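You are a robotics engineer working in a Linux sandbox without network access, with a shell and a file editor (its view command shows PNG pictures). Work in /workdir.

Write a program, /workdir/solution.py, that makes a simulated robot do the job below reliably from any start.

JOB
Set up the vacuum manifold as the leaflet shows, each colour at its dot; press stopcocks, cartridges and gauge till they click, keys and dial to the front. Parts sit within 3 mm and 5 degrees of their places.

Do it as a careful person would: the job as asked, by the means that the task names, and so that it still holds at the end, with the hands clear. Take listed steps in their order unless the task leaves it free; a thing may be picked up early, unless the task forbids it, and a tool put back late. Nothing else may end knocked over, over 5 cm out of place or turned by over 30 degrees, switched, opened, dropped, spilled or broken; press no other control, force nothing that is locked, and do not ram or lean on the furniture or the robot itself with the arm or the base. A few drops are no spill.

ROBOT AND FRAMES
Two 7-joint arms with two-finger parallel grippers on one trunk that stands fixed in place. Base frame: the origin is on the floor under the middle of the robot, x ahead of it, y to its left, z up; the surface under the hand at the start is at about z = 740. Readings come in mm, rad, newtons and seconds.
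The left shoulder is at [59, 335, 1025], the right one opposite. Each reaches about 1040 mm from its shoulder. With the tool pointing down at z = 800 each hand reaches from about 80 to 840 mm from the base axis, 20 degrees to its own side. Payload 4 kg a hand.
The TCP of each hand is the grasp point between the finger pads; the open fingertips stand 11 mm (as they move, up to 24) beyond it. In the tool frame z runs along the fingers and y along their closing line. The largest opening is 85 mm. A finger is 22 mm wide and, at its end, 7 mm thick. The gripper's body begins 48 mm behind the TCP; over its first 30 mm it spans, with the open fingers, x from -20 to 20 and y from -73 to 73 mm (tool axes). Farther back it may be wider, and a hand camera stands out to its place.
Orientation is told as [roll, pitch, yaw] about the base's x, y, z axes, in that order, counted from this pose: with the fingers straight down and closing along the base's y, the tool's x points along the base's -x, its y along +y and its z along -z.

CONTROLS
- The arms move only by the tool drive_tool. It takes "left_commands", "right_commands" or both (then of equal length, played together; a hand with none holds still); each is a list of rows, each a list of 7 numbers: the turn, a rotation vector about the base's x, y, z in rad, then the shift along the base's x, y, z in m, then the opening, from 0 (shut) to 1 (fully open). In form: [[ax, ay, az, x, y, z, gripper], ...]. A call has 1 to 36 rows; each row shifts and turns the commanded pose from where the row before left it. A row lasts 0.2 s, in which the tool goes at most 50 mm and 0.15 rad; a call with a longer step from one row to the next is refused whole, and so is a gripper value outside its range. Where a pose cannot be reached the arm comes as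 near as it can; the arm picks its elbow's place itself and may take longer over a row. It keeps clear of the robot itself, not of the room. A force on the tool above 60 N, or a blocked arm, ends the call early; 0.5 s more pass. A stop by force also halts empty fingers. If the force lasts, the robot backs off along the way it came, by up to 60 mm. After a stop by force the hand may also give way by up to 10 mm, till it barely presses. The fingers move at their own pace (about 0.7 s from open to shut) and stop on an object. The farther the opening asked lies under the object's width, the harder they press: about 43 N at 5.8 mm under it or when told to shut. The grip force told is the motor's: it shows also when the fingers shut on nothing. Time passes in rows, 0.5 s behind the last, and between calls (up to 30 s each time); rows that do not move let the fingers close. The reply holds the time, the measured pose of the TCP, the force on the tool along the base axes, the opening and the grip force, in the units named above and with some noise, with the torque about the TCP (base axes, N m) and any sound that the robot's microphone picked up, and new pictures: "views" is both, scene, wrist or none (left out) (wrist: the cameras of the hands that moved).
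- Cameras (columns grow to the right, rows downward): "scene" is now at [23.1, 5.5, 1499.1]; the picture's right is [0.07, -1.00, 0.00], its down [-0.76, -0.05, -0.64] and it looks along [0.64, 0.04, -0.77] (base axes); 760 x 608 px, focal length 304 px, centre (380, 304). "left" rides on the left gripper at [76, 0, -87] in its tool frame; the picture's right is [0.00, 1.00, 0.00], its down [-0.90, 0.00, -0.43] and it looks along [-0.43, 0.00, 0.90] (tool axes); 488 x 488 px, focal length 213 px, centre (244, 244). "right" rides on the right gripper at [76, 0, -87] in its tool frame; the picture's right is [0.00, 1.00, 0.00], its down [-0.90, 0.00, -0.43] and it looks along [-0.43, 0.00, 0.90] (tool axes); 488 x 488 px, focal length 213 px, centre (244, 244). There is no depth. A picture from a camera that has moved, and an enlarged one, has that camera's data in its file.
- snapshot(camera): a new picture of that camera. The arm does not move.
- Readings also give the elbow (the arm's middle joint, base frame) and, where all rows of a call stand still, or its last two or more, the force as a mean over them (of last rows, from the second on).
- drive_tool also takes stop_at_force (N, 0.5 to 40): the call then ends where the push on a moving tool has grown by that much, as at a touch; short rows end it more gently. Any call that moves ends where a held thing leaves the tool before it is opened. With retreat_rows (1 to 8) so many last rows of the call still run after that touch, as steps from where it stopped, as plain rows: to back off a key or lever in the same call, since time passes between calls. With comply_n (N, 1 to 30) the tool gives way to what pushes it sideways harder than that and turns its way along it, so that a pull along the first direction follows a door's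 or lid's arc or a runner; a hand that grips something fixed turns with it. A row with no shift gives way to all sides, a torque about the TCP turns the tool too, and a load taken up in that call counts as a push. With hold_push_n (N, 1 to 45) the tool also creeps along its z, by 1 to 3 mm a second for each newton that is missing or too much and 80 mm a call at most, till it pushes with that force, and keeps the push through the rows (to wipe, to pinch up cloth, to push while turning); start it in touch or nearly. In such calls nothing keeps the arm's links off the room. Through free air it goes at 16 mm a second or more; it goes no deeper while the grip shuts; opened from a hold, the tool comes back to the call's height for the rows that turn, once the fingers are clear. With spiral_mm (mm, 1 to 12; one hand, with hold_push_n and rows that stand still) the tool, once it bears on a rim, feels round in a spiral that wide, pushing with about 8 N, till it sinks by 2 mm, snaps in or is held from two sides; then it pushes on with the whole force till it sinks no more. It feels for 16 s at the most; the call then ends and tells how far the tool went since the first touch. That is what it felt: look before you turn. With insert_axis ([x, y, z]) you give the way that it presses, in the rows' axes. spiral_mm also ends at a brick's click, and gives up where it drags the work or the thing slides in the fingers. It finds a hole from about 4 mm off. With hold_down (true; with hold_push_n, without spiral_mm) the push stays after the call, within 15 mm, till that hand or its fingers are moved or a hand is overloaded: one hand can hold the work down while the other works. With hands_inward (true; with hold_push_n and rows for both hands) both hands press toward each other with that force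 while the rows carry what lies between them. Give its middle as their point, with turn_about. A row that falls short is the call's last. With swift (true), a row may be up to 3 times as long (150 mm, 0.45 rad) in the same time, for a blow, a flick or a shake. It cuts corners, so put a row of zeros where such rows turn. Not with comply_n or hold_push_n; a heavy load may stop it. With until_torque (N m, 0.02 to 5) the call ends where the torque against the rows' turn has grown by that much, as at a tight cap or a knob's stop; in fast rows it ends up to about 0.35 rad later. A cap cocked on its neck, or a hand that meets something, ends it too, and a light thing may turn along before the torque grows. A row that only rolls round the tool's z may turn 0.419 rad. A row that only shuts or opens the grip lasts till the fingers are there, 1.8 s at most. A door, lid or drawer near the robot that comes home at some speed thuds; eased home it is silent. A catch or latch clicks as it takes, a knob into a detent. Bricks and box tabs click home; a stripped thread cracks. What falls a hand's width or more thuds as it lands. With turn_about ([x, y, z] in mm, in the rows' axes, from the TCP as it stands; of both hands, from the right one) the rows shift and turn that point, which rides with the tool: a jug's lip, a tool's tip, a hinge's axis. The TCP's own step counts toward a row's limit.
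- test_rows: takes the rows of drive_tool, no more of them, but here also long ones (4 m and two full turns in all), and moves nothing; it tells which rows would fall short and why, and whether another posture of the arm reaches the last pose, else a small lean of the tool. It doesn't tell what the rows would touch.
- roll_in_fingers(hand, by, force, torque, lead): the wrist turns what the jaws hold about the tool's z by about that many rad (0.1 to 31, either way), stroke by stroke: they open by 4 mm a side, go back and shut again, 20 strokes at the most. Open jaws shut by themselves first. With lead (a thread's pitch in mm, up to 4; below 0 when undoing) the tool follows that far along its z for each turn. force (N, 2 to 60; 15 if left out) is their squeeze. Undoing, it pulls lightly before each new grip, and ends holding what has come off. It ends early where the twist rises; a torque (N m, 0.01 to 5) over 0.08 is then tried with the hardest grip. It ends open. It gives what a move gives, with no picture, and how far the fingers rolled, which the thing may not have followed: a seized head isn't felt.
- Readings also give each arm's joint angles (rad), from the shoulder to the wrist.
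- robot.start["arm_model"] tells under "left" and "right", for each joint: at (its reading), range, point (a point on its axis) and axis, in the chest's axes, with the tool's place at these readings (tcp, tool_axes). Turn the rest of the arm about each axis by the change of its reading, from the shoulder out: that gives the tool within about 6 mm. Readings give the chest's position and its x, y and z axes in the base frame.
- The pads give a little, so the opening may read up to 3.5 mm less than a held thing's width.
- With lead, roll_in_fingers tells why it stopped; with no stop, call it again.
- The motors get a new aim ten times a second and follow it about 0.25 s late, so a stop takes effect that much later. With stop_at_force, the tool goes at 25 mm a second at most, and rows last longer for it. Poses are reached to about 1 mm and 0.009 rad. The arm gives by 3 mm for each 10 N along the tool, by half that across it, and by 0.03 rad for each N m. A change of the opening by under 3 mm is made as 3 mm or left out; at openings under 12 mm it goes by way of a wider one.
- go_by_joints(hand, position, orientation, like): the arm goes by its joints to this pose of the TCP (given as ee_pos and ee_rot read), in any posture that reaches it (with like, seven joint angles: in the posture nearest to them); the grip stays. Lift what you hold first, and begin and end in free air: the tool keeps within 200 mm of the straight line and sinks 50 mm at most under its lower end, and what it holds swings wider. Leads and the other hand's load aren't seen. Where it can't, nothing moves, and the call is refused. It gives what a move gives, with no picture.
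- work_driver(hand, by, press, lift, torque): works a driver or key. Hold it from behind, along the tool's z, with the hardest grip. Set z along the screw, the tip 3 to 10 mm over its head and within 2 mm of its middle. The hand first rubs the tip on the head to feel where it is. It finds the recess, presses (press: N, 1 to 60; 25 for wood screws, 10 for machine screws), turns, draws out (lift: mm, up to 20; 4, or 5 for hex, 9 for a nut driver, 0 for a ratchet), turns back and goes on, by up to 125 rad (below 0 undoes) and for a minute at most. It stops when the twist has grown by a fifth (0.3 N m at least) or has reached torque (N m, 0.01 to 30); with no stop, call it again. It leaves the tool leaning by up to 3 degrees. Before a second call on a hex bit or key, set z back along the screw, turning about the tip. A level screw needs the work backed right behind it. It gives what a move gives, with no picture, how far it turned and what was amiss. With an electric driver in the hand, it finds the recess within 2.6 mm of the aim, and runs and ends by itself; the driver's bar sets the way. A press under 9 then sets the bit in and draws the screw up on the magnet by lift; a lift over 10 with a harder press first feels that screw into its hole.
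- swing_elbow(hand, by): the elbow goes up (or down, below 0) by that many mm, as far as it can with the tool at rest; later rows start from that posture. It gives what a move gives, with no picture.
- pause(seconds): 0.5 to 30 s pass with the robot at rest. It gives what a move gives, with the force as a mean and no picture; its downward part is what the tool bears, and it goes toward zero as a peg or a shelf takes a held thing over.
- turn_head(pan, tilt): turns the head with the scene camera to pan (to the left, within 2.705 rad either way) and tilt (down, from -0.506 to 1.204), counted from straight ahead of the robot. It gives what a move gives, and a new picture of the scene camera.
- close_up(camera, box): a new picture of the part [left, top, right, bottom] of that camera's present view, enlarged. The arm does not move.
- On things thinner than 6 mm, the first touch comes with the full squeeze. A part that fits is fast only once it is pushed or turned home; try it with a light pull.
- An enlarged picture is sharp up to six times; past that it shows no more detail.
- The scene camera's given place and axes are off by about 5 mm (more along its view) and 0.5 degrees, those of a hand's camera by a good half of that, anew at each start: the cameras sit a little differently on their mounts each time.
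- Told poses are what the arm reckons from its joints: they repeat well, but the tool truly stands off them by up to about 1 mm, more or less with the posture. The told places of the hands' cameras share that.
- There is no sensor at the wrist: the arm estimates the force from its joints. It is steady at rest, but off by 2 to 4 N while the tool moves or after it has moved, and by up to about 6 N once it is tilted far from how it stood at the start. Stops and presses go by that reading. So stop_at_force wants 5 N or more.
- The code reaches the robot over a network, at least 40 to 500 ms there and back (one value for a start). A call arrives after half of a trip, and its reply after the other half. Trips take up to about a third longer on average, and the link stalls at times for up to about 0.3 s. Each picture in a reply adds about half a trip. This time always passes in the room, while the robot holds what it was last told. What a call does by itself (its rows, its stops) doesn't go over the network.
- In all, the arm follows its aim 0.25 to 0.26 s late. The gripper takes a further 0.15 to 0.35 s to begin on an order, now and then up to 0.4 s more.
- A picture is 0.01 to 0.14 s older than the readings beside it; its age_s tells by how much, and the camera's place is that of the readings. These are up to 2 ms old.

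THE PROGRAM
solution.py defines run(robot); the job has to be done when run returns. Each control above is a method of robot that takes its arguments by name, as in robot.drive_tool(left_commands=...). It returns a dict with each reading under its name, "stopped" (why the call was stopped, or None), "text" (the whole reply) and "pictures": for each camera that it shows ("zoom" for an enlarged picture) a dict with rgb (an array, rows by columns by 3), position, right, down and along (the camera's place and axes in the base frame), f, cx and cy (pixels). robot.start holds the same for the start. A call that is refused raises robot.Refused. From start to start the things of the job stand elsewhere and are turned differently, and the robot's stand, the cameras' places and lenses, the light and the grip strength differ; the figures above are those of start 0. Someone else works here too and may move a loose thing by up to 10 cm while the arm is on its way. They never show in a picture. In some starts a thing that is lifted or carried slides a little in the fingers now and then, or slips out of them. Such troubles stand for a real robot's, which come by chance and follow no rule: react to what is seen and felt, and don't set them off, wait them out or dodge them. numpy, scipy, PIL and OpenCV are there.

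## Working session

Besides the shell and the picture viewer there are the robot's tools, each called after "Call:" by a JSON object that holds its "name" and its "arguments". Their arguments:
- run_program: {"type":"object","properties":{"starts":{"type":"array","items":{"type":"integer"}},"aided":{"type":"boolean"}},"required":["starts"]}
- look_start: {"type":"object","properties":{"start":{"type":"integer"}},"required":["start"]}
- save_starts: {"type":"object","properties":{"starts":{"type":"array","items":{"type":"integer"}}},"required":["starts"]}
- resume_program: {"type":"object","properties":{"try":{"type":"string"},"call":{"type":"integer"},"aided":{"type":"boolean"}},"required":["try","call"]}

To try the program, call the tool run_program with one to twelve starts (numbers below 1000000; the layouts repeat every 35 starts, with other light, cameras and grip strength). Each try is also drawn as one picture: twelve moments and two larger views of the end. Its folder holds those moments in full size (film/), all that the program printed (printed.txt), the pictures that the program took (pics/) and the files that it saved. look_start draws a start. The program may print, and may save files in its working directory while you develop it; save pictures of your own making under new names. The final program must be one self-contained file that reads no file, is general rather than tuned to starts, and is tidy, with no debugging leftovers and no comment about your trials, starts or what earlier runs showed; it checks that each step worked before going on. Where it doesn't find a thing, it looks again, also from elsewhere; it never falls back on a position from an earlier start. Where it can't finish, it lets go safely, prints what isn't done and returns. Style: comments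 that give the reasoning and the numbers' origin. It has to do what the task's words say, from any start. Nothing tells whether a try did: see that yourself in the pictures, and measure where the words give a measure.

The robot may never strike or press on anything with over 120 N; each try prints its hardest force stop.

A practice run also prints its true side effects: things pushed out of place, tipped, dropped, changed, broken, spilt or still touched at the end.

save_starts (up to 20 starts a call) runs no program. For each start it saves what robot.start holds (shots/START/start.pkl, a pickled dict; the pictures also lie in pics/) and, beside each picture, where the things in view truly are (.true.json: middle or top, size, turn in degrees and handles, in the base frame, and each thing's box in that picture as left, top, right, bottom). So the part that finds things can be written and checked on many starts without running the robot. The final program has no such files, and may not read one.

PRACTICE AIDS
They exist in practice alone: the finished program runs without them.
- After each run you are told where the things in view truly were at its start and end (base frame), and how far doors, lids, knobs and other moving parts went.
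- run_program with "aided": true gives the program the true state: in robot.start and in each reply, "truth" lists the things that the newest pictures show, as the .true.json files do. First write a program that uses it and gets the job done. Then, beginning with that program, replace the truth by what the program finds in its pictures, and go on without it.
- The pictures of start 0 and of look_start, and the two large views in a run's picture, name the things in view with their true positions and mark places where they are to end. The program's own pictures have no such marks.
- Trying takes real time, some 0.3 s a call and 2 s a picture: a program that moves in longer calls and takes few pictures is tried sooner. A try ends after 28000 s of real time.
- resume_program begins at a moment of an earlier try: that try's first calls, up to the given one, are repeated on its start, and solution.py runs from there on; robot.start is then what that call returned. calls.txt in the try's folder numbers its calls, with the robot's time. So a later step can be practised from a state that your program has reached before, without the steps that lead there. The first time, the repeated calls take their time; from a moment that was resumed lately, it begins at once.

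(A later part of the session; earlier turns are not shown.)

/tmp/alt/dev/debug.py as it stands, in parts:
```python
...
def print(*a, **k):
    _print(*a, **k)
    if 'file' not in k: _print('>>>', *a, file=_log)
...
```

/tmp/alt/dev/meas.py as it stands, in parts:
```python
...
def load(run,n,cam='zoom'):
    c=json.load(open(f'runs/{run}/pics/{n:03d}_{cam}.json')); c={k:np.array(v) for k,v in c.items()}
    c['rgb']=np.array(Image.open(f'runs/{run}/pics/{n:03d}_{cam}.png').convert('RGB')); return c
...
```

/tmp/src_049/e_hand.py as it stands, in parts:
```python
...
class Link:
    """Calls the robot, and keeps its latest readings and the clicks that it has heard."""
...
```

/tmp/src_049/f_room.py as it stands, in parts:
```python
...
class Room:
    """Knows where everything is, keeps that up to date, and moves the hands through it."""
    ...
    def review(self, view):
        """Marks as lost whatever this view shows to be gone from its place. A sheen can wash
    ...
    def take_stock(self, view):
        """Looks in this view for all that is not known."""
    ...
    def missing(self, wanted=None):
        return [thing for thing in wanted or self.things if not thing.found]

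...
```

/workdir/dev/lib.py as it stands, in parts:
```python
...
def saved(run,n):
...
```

```bash
cd /workdir; cat src/g_job.py
```

```text
# ----------------------------------------------------------------------- job

ATTEMPTS = 14       # for each part


def goals_of(seats):
    """One seat's ways round, or the poses of many seats."""
    return seats[0].poses if len(seats) == 1 else np.array([seat.at for seat in seats])


class Job:
    def __init__(self, robot):
        self.link = Link(robot)
        self.room = room = Room(self.link)
        # The leaflet's steps 2 to 7. Step 1 only shows the base, which stays where it stands.
        self.steps = [
            {t: Seat(room.base, pose((STATION[t.colour], 0, 21)), turns=24) for t in room.vials},
            {room.chamber: Seat(room.base, pose((0, 0, 14)), turns=2)},
            {room.plate: Seat(room.chamber, pose((0, 0, 65)))},
            {t: Seat(room.plate, pose((STATION[t.colour], 0, 19)), clicks=True) for t in room.stopcocks},
            {room.gauge: Seat(room.plate, pose((GAUGE_STATION, 0, 19.5)), clicks=True)},
            {t: Seat(host, pose((0, 0, 25)), turns=24, clicks=True)
             for t, host in zip(room.cartridges, room.stopcocks)}]
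        self.clicked, self.done = set(), set()

    def prepare(self):
        room = self.room
        for hand in room.hands:
            hand.unwind()       # the last joint starts near one end of its range
        for hand in room.hands:
            hand.cross(hand.rows(between(hand.shoulder, hand.at, hand.rest)), room.table[0, 1])
        self.link('turn_head', pan=0.14, tilt=0.9)      # to the middle of the work area
        if not any(room.calibrate() for _ in range(3)):
            raise Trouble('the cameras do not agree on where the base is')
        with carrying_on():
            room.survey()
        if room.missing():
            room.survey()

    # ---- choosing

    def choose(self, thing, seats, penalty=0, anew=False, start=None):
        """The best plan to take a part to one of these seats: from where it is, or as it is held;
        or else `anew` from a stopover, which is at `start` if that is known."""
        room, hand = self.room, None if anew else self.room.holder(thing)
        if hand:
            options = Options(inv(hand.hold)[None], [hand.style], np.zeros(1))
        else:
            start = start if anew else thing.at
            options = grasps(thing, np.eye(4) if start is None else start)
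        if seats[0].clicks:
            options = for_pushing(options)
        goals = goals_of(seats)
        options = options._replace(costs=options.costs + room.whim(len(options.costs)) * (not hand))
        penalty = penalty + room.whim(len(goals)) * (len(goals) > 1)
        return min((best_plan(hand, room.heights(hand, [thing]), start, goals, options, penalty)
                    for hand in ([hand] if hand else room.hands)),
                   key=lambda plan: plan.cost + plan.hand.handicap)

    def table_seats(self, thing, stances):
        """Free places on the table, well away from its edges."""
        room = self.room
        spots = grid(origin(room.base.at), 400, 50)
        spots = spots[in_area(spots, room.table, 120 + thing.size / 2)]
        poses = (pose(spots)[:, None] @ stances).reshape(-1, 4, 4)
        free = room.heights(without=[thing]).lift(carry(poses, thing.shape.skin(15)), 25) < 1
        return [Seat(None, at) for at in poses[free]]

    def stands(self, thing):
        """Places to stand a part up and take it anew: its rack's free slots, or else the table."""
        if not thing.home:
            return self.table_seats(thing, spin(circle(1 if thing.kind in ROUND else 8)))
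        slots = [t.home for t in self.room.things if t.kind == thing.kind
                 and (t is thing or t.host is not t.home.host)]
        return [Seat(slot.host, slot.local @ spin(a)) for slot in slots for a in circle(12)]

    def beds(self, thing):
        """Places to lay a fallen part down, the same side up."""
        flat = inv(level_frame(thing.kind, thing.at))
        flat = raised(flat, -thing.shape.moved(flat).corners()[..., 2].min())
        return self.table_seats(thing, spin(circle(12)) @ flat)

    def as_held(self, thing):
        """Places to lower a part onto the table, tilted as it is."""
        stance = raised(attitude(thing.at), thing.at[2, 3] - thing.placed.corners()[..., 2].min())
        return self.table_seats(thing, spin(circle(8)) @ stance)

    def relay(self, thing, stops, seats, best):
        """(plan, stopover) on the way to one of these seats, if that beats `best`."""
        if len(stops) < 2 or not seats:
            return best
        starts = goals_of(stops)[:, None]
        options = grasps(thing, stops[0].at)
        tools, _, costs = for_pushing(options) if seats[0].clicks else options
        onward = np.min([(costs + strain(hand.shoulder, starts @ tools)
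                          + strain(hand.shoulder, goals_of(seats)[:, None] @ tools).min(0)).min(1)
                         for hand in self.room.hands], 0)
        for _ in range(8):
            plan = self.choose(thing, stops, onward + 3)
            if plan.cost >= best[0].cost:
                break
            # The second leg's cost was a guess that left crowding out.
            stop = stops[plan.goal]
            extra = self.choose(thing, seats, anew=True, start=stop.at).cost - onward[plan.goal]
            if plan.cost + extra < best[0].cost:
                best = plan._replace(cost=plan.cost + extra), stop
            if extra < 4:
                break
            onward[norm(origin(starts[:, 0]) - origin(stop.at)) < 1] += extra
        return best

    def plan(self, thing, seat, doubt=0):
        """A plan and the seat that it leads to: the part's own, or else a stopover.
        `doubt` adds to the cost of going straight there."""
        direct = self.choose(thing, [seat])
        best = direct._replace(cost=direct.cost + doubt), seat
        if best[0].cost > 9:
            best = self.relay(thing, self.stands(thing), [seat], best)
        if np.isinf(best[0].cost) and thing.fallen:
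            best = self.relay(thing, self.beds(thing), self.stands(thing), best)
        return best

    def sequence(self, step):
        """The order in which the parts of a step get least in each other's way."""
        def effort(thing):
            cost = self.choose(thing, [step[thing]]).cost
            return cost if cost < 9 else min(cost, 7 + self.choose(thing, [step[thing]], anew=True).cost, 50)

        @lru_cache
        def best(todo):
            options = []
            for thing in todo:
                cost, before, thing.at = effort(thing), thing.at, step[thing].at
                later, order = best(tuple(t for t in todo if t is not thing))
                thing.at = before
                options.append((cost + later, [thing] + order))
            return min(options, key=lambda option: option[0], default=(0, []))

        return best(tuple(step))[1]

    # ---- taking

    def pick(self, thing, seat):
        """Takes the part up, in a way that suits this seat. Tells whether there is such a way."""
        room = self.room
        plan, _ = self.plan(thing, seat)
        if np.isfinite(plan.cost):
            self.glance(plan.hand, thing, thing.at @ plan.grasp, plan.grip.widths[1])
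            plan, _ = self.plan(thing, seat)
        if np.isinf(plan.cost):
            return False
        hand, heights, (shut, open_) = plan.hand, room.heights(plan.hand), plan.grip.widths
        tool = thing.at @ plan.grasp
        above = heights.lift(carry(tool, np.vstack(hand_skin(shut, open_))), 8) + 12
        room.travel(hand, raised(tool, above), open_)
        # A last look, from where the arm's own error is nearly that of the grasp.
        if not room.confirm(room.view(hand, around(thing)), thing):
            raise Trouble(f'the {thing.name} is not where it was')
        tool = thing.at @ plan.grasp
        hand.settle(raised(tool, above))
        if hand.shift((origin(tool) - origin(hand.at)) * Z, 5, stop_at_force=10):
            if hand.at[2, 3] > tool[2, 3] + 2:
                hand.shift(above * Z)
                thing.root.found = False
                raise Trouble(f'the fingers met something over the {thing.name}')
            tool[2, 3] = hand.at[2, 3] + 1      # it was what the part rests on
        hand.settle(tool, tries=2)
        hand.grip(0)
        if abs(hand.width - shut + 0.3) > 2.5:
            width = hand.width
            hand.grip(max(width + 5, open_))
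            hand.shift(above * Z, 20)
            thing.found = False
            raise Trouble(f'the fingers shut to {width} mm, which is not the {thing.name}')
        # The fingers have centred the part and squared it; its height is still that of its seat.
        hold = inv(hand.at) @ thing.at
        rolls = hand.rolls and not thing.fallen
        squared = spin(rotvec(hand.at @ inv(thing.at @ plan.grasp))[2] * (not rolls), thing.at[2, :3])
        thing.at = hand.at @ pose(-origin(hold @ plan.grasp)[1] * Y) @ hold @ squared
        view = room.view(hand, around(thing))
        if view.shows(thing):
            share, at = room.at_height(view, thing, 3, [X, Y], [rad(4 if rolls else 0.1) * Z])
            thing.at = at if share > SURE_EDGES else thing.at
        hand.take(thing, plan.grip)
        hand.shift((ENTRY[thing.kind] + 5) * Z, 6)
        return True

    def shove(self, thing):
        """Pushes a fallen part 25 mm along with the shut fingers, to where it has more room."""
        room, skin, options = self.room, thing.placed.skin(3), []
        # That is low on a part that lies, and topples one that stands on its head.
        centre = thing.middle + (np.ptp(skin[:, 2]) / 4 - 7.5) * Z
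        tips = pinches(0, circle(12), rad([0, -25, 25]), 0)
        for hand in room.hands:
            heights, beside = room.heights(hand, [thing]), room.heights(hand)
            for way, gap in itertools.product(spin(circle(24))[:, :3, 0], (13, 18)):
                start = pose(centre - (((centre - skin) @ way).max() + gap) * way)
                tight = sum(3 * (heights.lift(skin + 25 * way, margin) > 2) for margin in Heights.MARGINS)
                costs = tight + strain(hand.shoulder, start @ tips)
                if in_area(centre + 40 * way, room.table, 60) or way @ (origin(room.base.at) - centre) > 0:
                    options += [(cost, hand, heights, beside, start @ tip, (gap + 15) * way)
                                for cost, tip in zip(costs, tips)]
        best = np.inf, None, None, None
        for cost, hand, heights, beside, tool, push in sorted(options, key=lambda option: option[0]):
            if cost < best[0] and np.isfinite(beside.crowding(tool, (0, 0))):
                cost += max(heights.crowding(pose(share * push) @ tool, (0, 0)) for share in (0, 0.5, 1))
                best = min(best, (cost, hand, tool, push), key=lambda option: option[0])
        _, hand, tool, push = best
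        if not hand:
            raise Trouble(f'there is no way to get at the {thing.name}')
        room.travel(hand, raised(tool, room.clear_height(hand, room.heights(hand), tool, 0)), 0)
        if not hand.shift((origin(tool) - origin(hand.at)) * Z, 5, stop_at_force=10):
            hand.shift(push, 3, stop_at_force=8)
        thing.found = False

    def glance(self, hand, thing, tool, opening=None):
        """Measures a thing, and checks on all else in view, with the hand already turned as it
        is in `tool`. If the thing is not there, it looks once more from elsewhere."""
        room = self.room
        _, tool = room.viewpoint(hand, thing, attitude(tool)[None])
        for tool in (tool, None):
            if tool is None:
                room.look_at(thing, hand)
            else:
                room.travel(hand, tool, opening)
            view = room.view(hand)
            room.review(view)
            if room.missing():
                break
            if room.track(view, thing, 12):
                if thing.kind == 'stopcock':
                    thing.at = room.find_key(room.view(hand, around(thing)), thing, thing.at, np.pi)
                return
        else:
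            if thing.host in room.racks and room.track(view, thing.host, 5):
                thing.host = None       # the rack is still there, so the part has left it
            thing.root.found = False
        raise Trouble('moved: ' + ', '.join(thing.name for thing in room.missing()))

    # ---- putting

    def sight(self, hand, seat):
        """Measures the seat from over it, where the camera's error is that which it had in
        measuring the part. Gives the view, if it showed the seat."""
        room, thing = self.room, hand.load
        # A rack has few edges, so it takes a wider view.
        mark = Thing('seat', rod(70 if seat.host in room.racks else 30, (0, 1), 'any'),
                     at=raised(seat.at, ENTRY[thing.kind]))
        view = room.view(hand, around(thing, mark))
        if not seat.frame or thing is room.plate or room.track(view, seat.frame, 5):
            return view
        self.glance(hand, seat.frame, hand.at)

    def approach(self, hand, seat, aside):
        """Brings the part over its seat, `aside` mm toward the seat's back."""
        room, thing = self.room, hand.load
        for _ in range(3):
            plan = self.choose(thing, [seat])
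            if np.isinf(plan.cost):
                raise Trouble(f'the {thing.name} does not go to its place held like this')
            tool = pose(aside * seat.at[:3, 1]) @ seat.poses[plan.goal] @ plan.grasp
            if seat.frame and thing is room.plate:      # from above, it hides its seat
                self.glance(hand, seat.frame, tool)
            before = seat.at
            room.travel(hand, raised(tool, room.clear_height(hand, room.heights(hand), tool)))
            if self.sight(hand, seat) and norm(origin(seat.at) - origin(before)) < 8:
                return
        raise Trouble(f'the place of the {thing.name} keeps moving')

    def on_rim(self, hand, seat, aside=0):
        """The tool's pose when the part just touches its seat's mouth."""
        thing = hand.load
        offset = ENTRY[thing.kind] * Z * bool(seat.host) + aside * seat.at[:3, 1]
        return pose(offset) @ seat.nearest(thing.at) @ inv(hand.hold)

    def feel(self, hand, seat, aside):
        """Sets the part on the rim beside its seat's mouth. Gives how far it has slid down in the
        fingers by that, which the camera sees poorly."""
        tool = self.on_rim(hand, seat, aside)
        hand.settle(raised(tool, hand.at[2, 3] - tool[2, 3]), tries=2)
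        hand.sink(tool[2, 3])
        return hand.at[2, 3] - tool[2, 3]

    def follow(self, hand, view):
        """Measures the part in the hand, whose height has been felt. It may also have slid
        sideways along the pads, swung about their closing line or rolled; each is believed only
        where it fits clearly better. Tells whether the part sits about as was thought."""
        thing, closing = hand.load, hand.at[:3, 1]
        if not view.shows(thing):
            return True
        far = 7 if thing.small or not hand.rolls else 15    # a roll of 8 degrees, at the plate's ends
        loose = 0.3 if view.end_on(thing) else 5            # its top alone doesn't tell of a swing
        trials = [self.room.at_height(view, thing, reach, [slide * np.cross(closing, Z), 0.3 * closing],
                                      [rad(swing) * closing, rad(max(swing, 2) * hand.rolls) * Z])
                  for slide, swing, reach in ((0.5, 0.3, 2), (4, 0.3, 6), (4, loose, far))]
        before, best = thing.at, max(share for share, _ in trials)
        at = next(at for share, at in trials if share > best - 0.1)
        if best > (0.55 if norm(origin(at) - origin(before)) < 3 else 0.7):
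            thing.at = at
        if thing.kind == 'stopcock':
            # Once it has clicked it can't be turned. The pads let the key roll by 25 degrees.
            thing.at = self.room.find_key(view, thing, thing.at, rad(32))
        change, hand.hold = inv(before) @ thing.at, inv(hand.at) @ thing.at
        return norm(origin(change)) < 3 and tilt(change) < rad(2) and abs(heading(change)) < rad(4)

    def line_up(self, hand, seat):
        """Brings the part to just over its seat's mouth, with its place in the hand made sure."""
        touch = np.inf
        # 5.5 mm aside, a tip is 4 mm from both the mouth and the outside of the narrowest rim.
        for aside in (5.5, -5.5, 5.5):
            self.approach(hand, seat, aside)
            clicks, slide = self.link.clicks, self.feel(hand, seat, aside)
            if self.link.clicks > clicks:
                return      # it was off by as much, and has gone in
            # A low touch is taken for the mouth's taper, unless it is the same on both sides.
            twice, touch = abs(hand.at[2, 3] - touch) < 0.7, hand.at[2, 3]
            met = (-7 if twice else -3) < slide < 15
            if met:
                hand.hold = inv(hand.at) @ raised(hand.at @ hand.hold, -(slide if twice else max(slide, -1)))
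            hand.shift(max(self.on_rim(hand, seat)[2, 3] - hand.at[2, 3] + 4, 4) * Z, 4)
            view = self.sight(hand, seat)
            # Set on one wall alone, the plate may swing at each touch; it is just levelled again.
            if view and (self.follow(hand, view) or hand.load is self.room.plate) and met:
                return
        raise Trouble(f'the {hand.load.name} does not meet the rim of its place')

    def enter(self, hand, seat):
        """Lowers the part into its seat, and feels round where it catches on the rim."""
        thing, firm, clicks = hand.load, hand.style.firm, self.link.clicks
        tool, entry = self.on_rim(hand, seat), ENTRY[thing.kind]
        rim = tool[2, 3]
        # A tight tip sticks up to 2 mm short of where its catch begins; too deep, it is outside.
        depth, slack = (entry - PUSH_FITS[thing.kind], 2.2) if seat.clicks else (entry + 0.5, 2.5)

        def inside():
            return self.link.clicks > clicks or abs(rim - hand.at[2, 3] - depth) < slack

        # In a weak grip the part would swing if its tip were dragged over the rim, so it is set
        # down at one spot after another.
        for offset in grid(3 * Z, 3.3, 1.5):
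            hand.settle(pose(offset) @ tool)
            free = hand.force
            hand.sink(rim - entry)
            if firm or hand.at[2, 3] < rim - 0.5:
                break
            hand.shift(3 * Z)
        if not inside():
            hand.wiggle(1.5 if firm else 2.5)
        if firm and not inside():
            hand.shift((0, 0, 0), hold_push_n=10, spiral_mm=4, insert_axis=[0, 0, -1])
            hand.unload(free)
            hand.sink(rim - entry)
        if not inside():
            # A wedged tip would lift the plate, so it is shaken free while that is still in its seat.
            hand.wiggle(2, rise=4)
            hand.shift((entry + 2) * Z, 4)
            raise Trouble(f'the {thing.name} does not go in')
        if seat.clicks and self.link.clicks == clicks:
            # The pads slip at about 30 N, and a part in a weak grip tips over much sooner.
            hand.press(free, 26 if firm else 12, rim - entry - 3, origin(hand.at))

    def place(self, hand, seat):
        """Puts the part in, pressed as hard as the grip allows, and lets go."""
        thing, clicks = hand.load, self.link.clicks
        if not seat.host:
            self.approach(hand, seat, 0)
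            hand.sink(self.on_rim(hand, seat)[2, 3])
        else:
            self.line_up(hand, seat)
            if self.link.clicks == clicks:
                self.enter(hand, seat)
        if seat.clicks and self.link.clicks > clicks:
            self.clicked.add(thing)
        hand.load, thing.host, thing.at = None, seat.host, seat.nearest(thing.at)
        if thing.kind == 'chamber' and seat.host:
            thing.at = seat.at      # it is the same both ways round; the plate's seat is not
        hand.grip(hand.style.widths[1])
        hand.shift(max(self.room.clear_height(hand, self.room.heights(hand), hand.at), 10) * Z, 12)

    def push_home(self, thing, seat, at):
        """Draws the top of a part that stands at this pose over its seat with the fingertips, and
        presses till it clicks. A push fit has enough play to lean by 7 degrees even after that."""
        room, lean = self.room, carry(at, thing.height * Z) - carry(seat.at, thing.height * Z)
        plan = min((best_plan(hand, room.heights(hand, [thing]), None, seat.at[None], pokes(thing))
                    for hand in room.hands),
                   key=lambda plan: plan.cost + plan.hand.resting + plan.hand.handicap)
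        if np.isinf(plan.cost):
            raise Trouble(f'there is no way to press on the {thing.name}')
        hand = plan.hand
        room.travel(hand, raised(seat.at @ plan.grasp, 20), plan.grip.widths[0])
        if not room.track(room.view(hand, around(thing, margin=40)), seat.frame, 5):
            raise Trouble(f'the {seat.frame.name} is not where it was')
        tool = seat.at @ plan.grasp
        hand.settle(pose(lean + 8 * Z) @ tool)
        free, clicks = hand.force, self.link.clicks
        hand.sink(tool[2, 3] + lean[2])
        if self.link.clicks == clicks:      # push fits take 45 N at the most
            hand.press(free, 15 if thing in self.clicked else 50, tool[2, 3] - 4, origin(tool))
        hand.shift(20 * Z, 10)
        if self.link.clicks > clicks:
            self.clicked.add(thing)

    # ---- checking

    def check(self, thing, seat):
        """Measures how the part sits, if need be from a second side. Gives its error as a share
        of the job's 3 mm and 5 degrees, and its pose; the error is infinite if it doesn't show."""
        room, best = self.room, (np.inf, None)
        for twists in ((-60, 0, 60), (-100, 100)):
            hand = room.look_at(thing, twists=twists)
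            view = room.view(hand, around(thing))
            if not room.track(view, seat.frame, 5):
                self.glance(hand, seat.frame, hand.at)
                continue
            share, at = room.in_seat(view, thing, fast=thing in self.clicked or not seat.clicks)
            if share > SURE_EDGES:
                if thing.kind == 'stopcock':
                    at = room.find_key(view, thing, at, rad(32))
                miss = inv(seat.nearest(at)) @ at
                angle = tilt(miss) if thing.kind in ROUND else norm(rotvec(miss))
                # The height shows poorly through glass; it has been felt, or told by the click.
                error = max(norm(origin(miss) * (1, 1, 0.4)) / 3, angle / rad(5))
                if error < best[0]:
                    best = error, at
            if best[0] < 1:
                break
        return best

    def secure(self, thing, seat):
        """Makes sure that a part which has been put in sits right and fast. One that doesn't is
        left marked as loose, to be put in anew, unless it has clicked and can't be moved."""
        error, at = self.check(thing, seat)
        for _ in range(3):
            if at is None or not seat.clicks:
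                break
            miss = inv(seat.at) @ at
            facing = thing.kind in ROUND or abs(heading(miss)) < rad(4)
            if not (tilt(miss) > rad(2.5) if thing in self.clicked else facing):
                break
            self.push_home(thing, seat, at)
            error, at = self.check(thing, seat)
        if thing in self.clicked or (error < 1 and not seat.clicks):
            return error < 1
        thing.host, thing.found, thing.at = None, at is not None, thing.at if at is None else at
        raise Trouble(f'the {thing.name} does not sit right')

    # ---- the whole

    def install(self, thing, seat, may_wait=False):
        """Gets a part into its place, starting from wherever each mishap leaves it."""
        room, misses = self.room, 0
        room.troubles.clear()
        for hand in room.hands:
            hand.handicap = 0
        for _ in range(ATTEMPTS):
            with carrying_on(room.troubles):
                if room.missing():
                    room.survey()
                if thing.host is not seat.host and not room.holder(thing):
                    misses = 0
                    if not self.pick(thing, seat):
                        if may_wait:
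                            return
                        if thing.host or not thing.small:
                            break
                        self.shove(thing)
                if room.holder(thing):
                    # After two misses the part is stood in its rack and taken anew, to get a better
                    # hold; if it won't go in there either, it is put on the table.
                    misses += 1
                    if misses > 4:
                        self.set_down(room.holder(thing), self.as_held(thing))
                    else:
                        plan, bound = self.plan(thing, seat, doubt=50 * (misses > 2))
                        self.place(plan.hand, bound)
                if thing.host is seat.host:
                    if self.secure(thing, seat):
                        self.done.add(thing)
                    return
        raise Trouble(f'gave up on the {thing.name}')

    def work(self):
        self.prepare()
        for step in self.steps:
            # A part that can't be got at waits till the others of its step are out of its way.
            for thing in self.sequence(step):
                self.install(thing, step[thing], may_wait=True)
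            for thing, seat in step.items():
                if thing.host is not seat.host:
                    self.install(thing, seat)
        # The plate only lies on the chamber, and all the pressing was done on it.
        plate = self.room.plate
        if self.check(plate, self.steps[2][plate])[0] > 1:
            self.done.discard(plate)

    def set_down(self, hand, seats):
        """Puts what the hand holds in the best of these places. It may topple there."""
        thing = hand.load
        plan = self.choose(thing, seats) if seats else None
        if not plan or np.isinf(plan.cost):
            raise Trouble(f'there is no place for the {thing.name}')
        self.place(hand, seats[plan.goal if len(seats) > 1 else 0])
        thing.found = False

    def wind_up(self):
        """Frees the hands and clears them away, and tells what isn't done."""
        for hand, places in itertools.product(self.room.hands, (self.stands, self.as_held)):
            if hand.load:
                with carrying_on():
                    self.set_down(hand, places(hand.load))
        for hand in self.room.hands:
            with carrying_on():
                self.room.travel(hand, hand.rest)
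        left = [thing.name for step in self.steps for thing in step if thing not in self.done]
        print('not done: ' + ', '.join(left) if left else 'the manifold is set up')


def run(robot):
    job = Job(robot)
    with carrying_on():
        job.work()
    job.wind_up()
```

```bash
cd /workdir; cat > /tmp/t113.py <<'E'
import sys; sys.path.insert(0,'/workdir/dev')
from lib import *
import os,time,pickle,re,resource,faulthandler
faulthandler.dump_traceback_later(100, exit=True)
class Rb: Refused=Exception; start=pickle.load(open('/workdir/shots/0/start.pkl','rb'))
v,old=saved('049_start113',44); room=Room(Link(Rb)); room.table=old.table; t0=time.time()
print(room.table)
room.review(v)
room.take_stock(v)
print(time.time()-t0, [t.name for t in room.missing()], resource.getrusage(0).ru_maxrss/1e3)
E
python3 /tmp/t113.py; ls -la --time-style=full-iso runs/049_start113 runs/049_start113/ov | cut -c30-; ls -la --time-style=full-iso runs/049_start1*/log.txt | cut -c30-
```

```text
[[ 165. -485.]
 [ 960.  865.]]
25.192842721939087 [] 430.756


 4096 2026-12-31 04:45:42.660801603 +0000 .
 4096 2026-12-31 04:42:29.412795628 +0000 ..
  887 1970-01-01 00:00:00.000000000 +0000 calls.txt
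 4096 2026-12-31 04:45:42.488801598 +0000 film
72311 1970-01-01 00:00:00.000000000 +0000 film.png
 7097 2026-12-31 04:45:32.564801291 +0000 log.txt
 4096 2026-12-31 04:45:33.444801318 +0000 ov
 4096 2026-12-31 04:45:32.457272562 +0000 pics
    0 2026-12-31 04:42:29.764795639 +0000 printed.txt
19519 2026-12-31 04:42:29.419895430 +0000 solution.py



096 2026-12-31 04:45:33.444801318 +0000 .
096 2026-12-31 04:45:42.660801603 +0000 ..
460 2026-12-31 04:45:17.032800811 +0000 015.jpg
264 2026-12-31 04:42:50.872796292 +0000 015.pkl
105 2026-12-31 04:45:19.364594487 +0000 018.jpg
213 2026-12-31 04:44:52.517691140 +0000 018.pkl
368 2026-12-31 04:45:21.088533009 +0000 020.jpg
296 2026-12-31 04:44:55.336797228 +0000 020.pkl
647 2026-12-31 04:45:22.268559144 +0000 022.jpg
658 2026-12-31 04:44:57.963651945 +0000 022.pkl
945 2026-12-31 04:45:23.712589859 +0000 026.jpg
773 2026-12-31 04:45:03.086412481 +0000 026.pkl
259 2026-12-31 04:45:25.572570117 +0000 029.jpg
670 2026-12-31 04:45:06.407289730 +0000 029.pkl
175 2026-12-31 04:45:27.044632248 +0000 033.jpg
016 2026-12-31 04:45:10.766836512 +0000 033.pkl
115 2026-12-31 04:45:33.380801316 +0000 044.jpg
785 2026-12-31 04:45:33.451006003 +0000 044.pkl
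94 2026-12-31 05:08:05.494481779 +0000 runs/049_start105/log.txt
99 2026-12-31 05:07:07.608220873 +0000 runs/049_start106/log.txt
90 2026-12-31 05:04:31.544836507 +0000 runs/049_start109/log.txt
53 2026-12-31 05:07:32.900398837 +0000 runs/049_start110/log.txt
88 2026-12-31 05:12:54.538114852 +0000 runs/049_start112/log.txt
97 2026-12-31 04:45:32.564801291 +0000 runs/049_start113/log.txt
60 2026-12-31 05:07:26.849432127 +0000 runs/049_start114/log.txt
45 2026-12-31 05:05:31.488838360 +0000 runs/049_start117/log.txt
75 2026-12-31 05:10:03.661121073 +0000 runs/049_start123/log.txt
```

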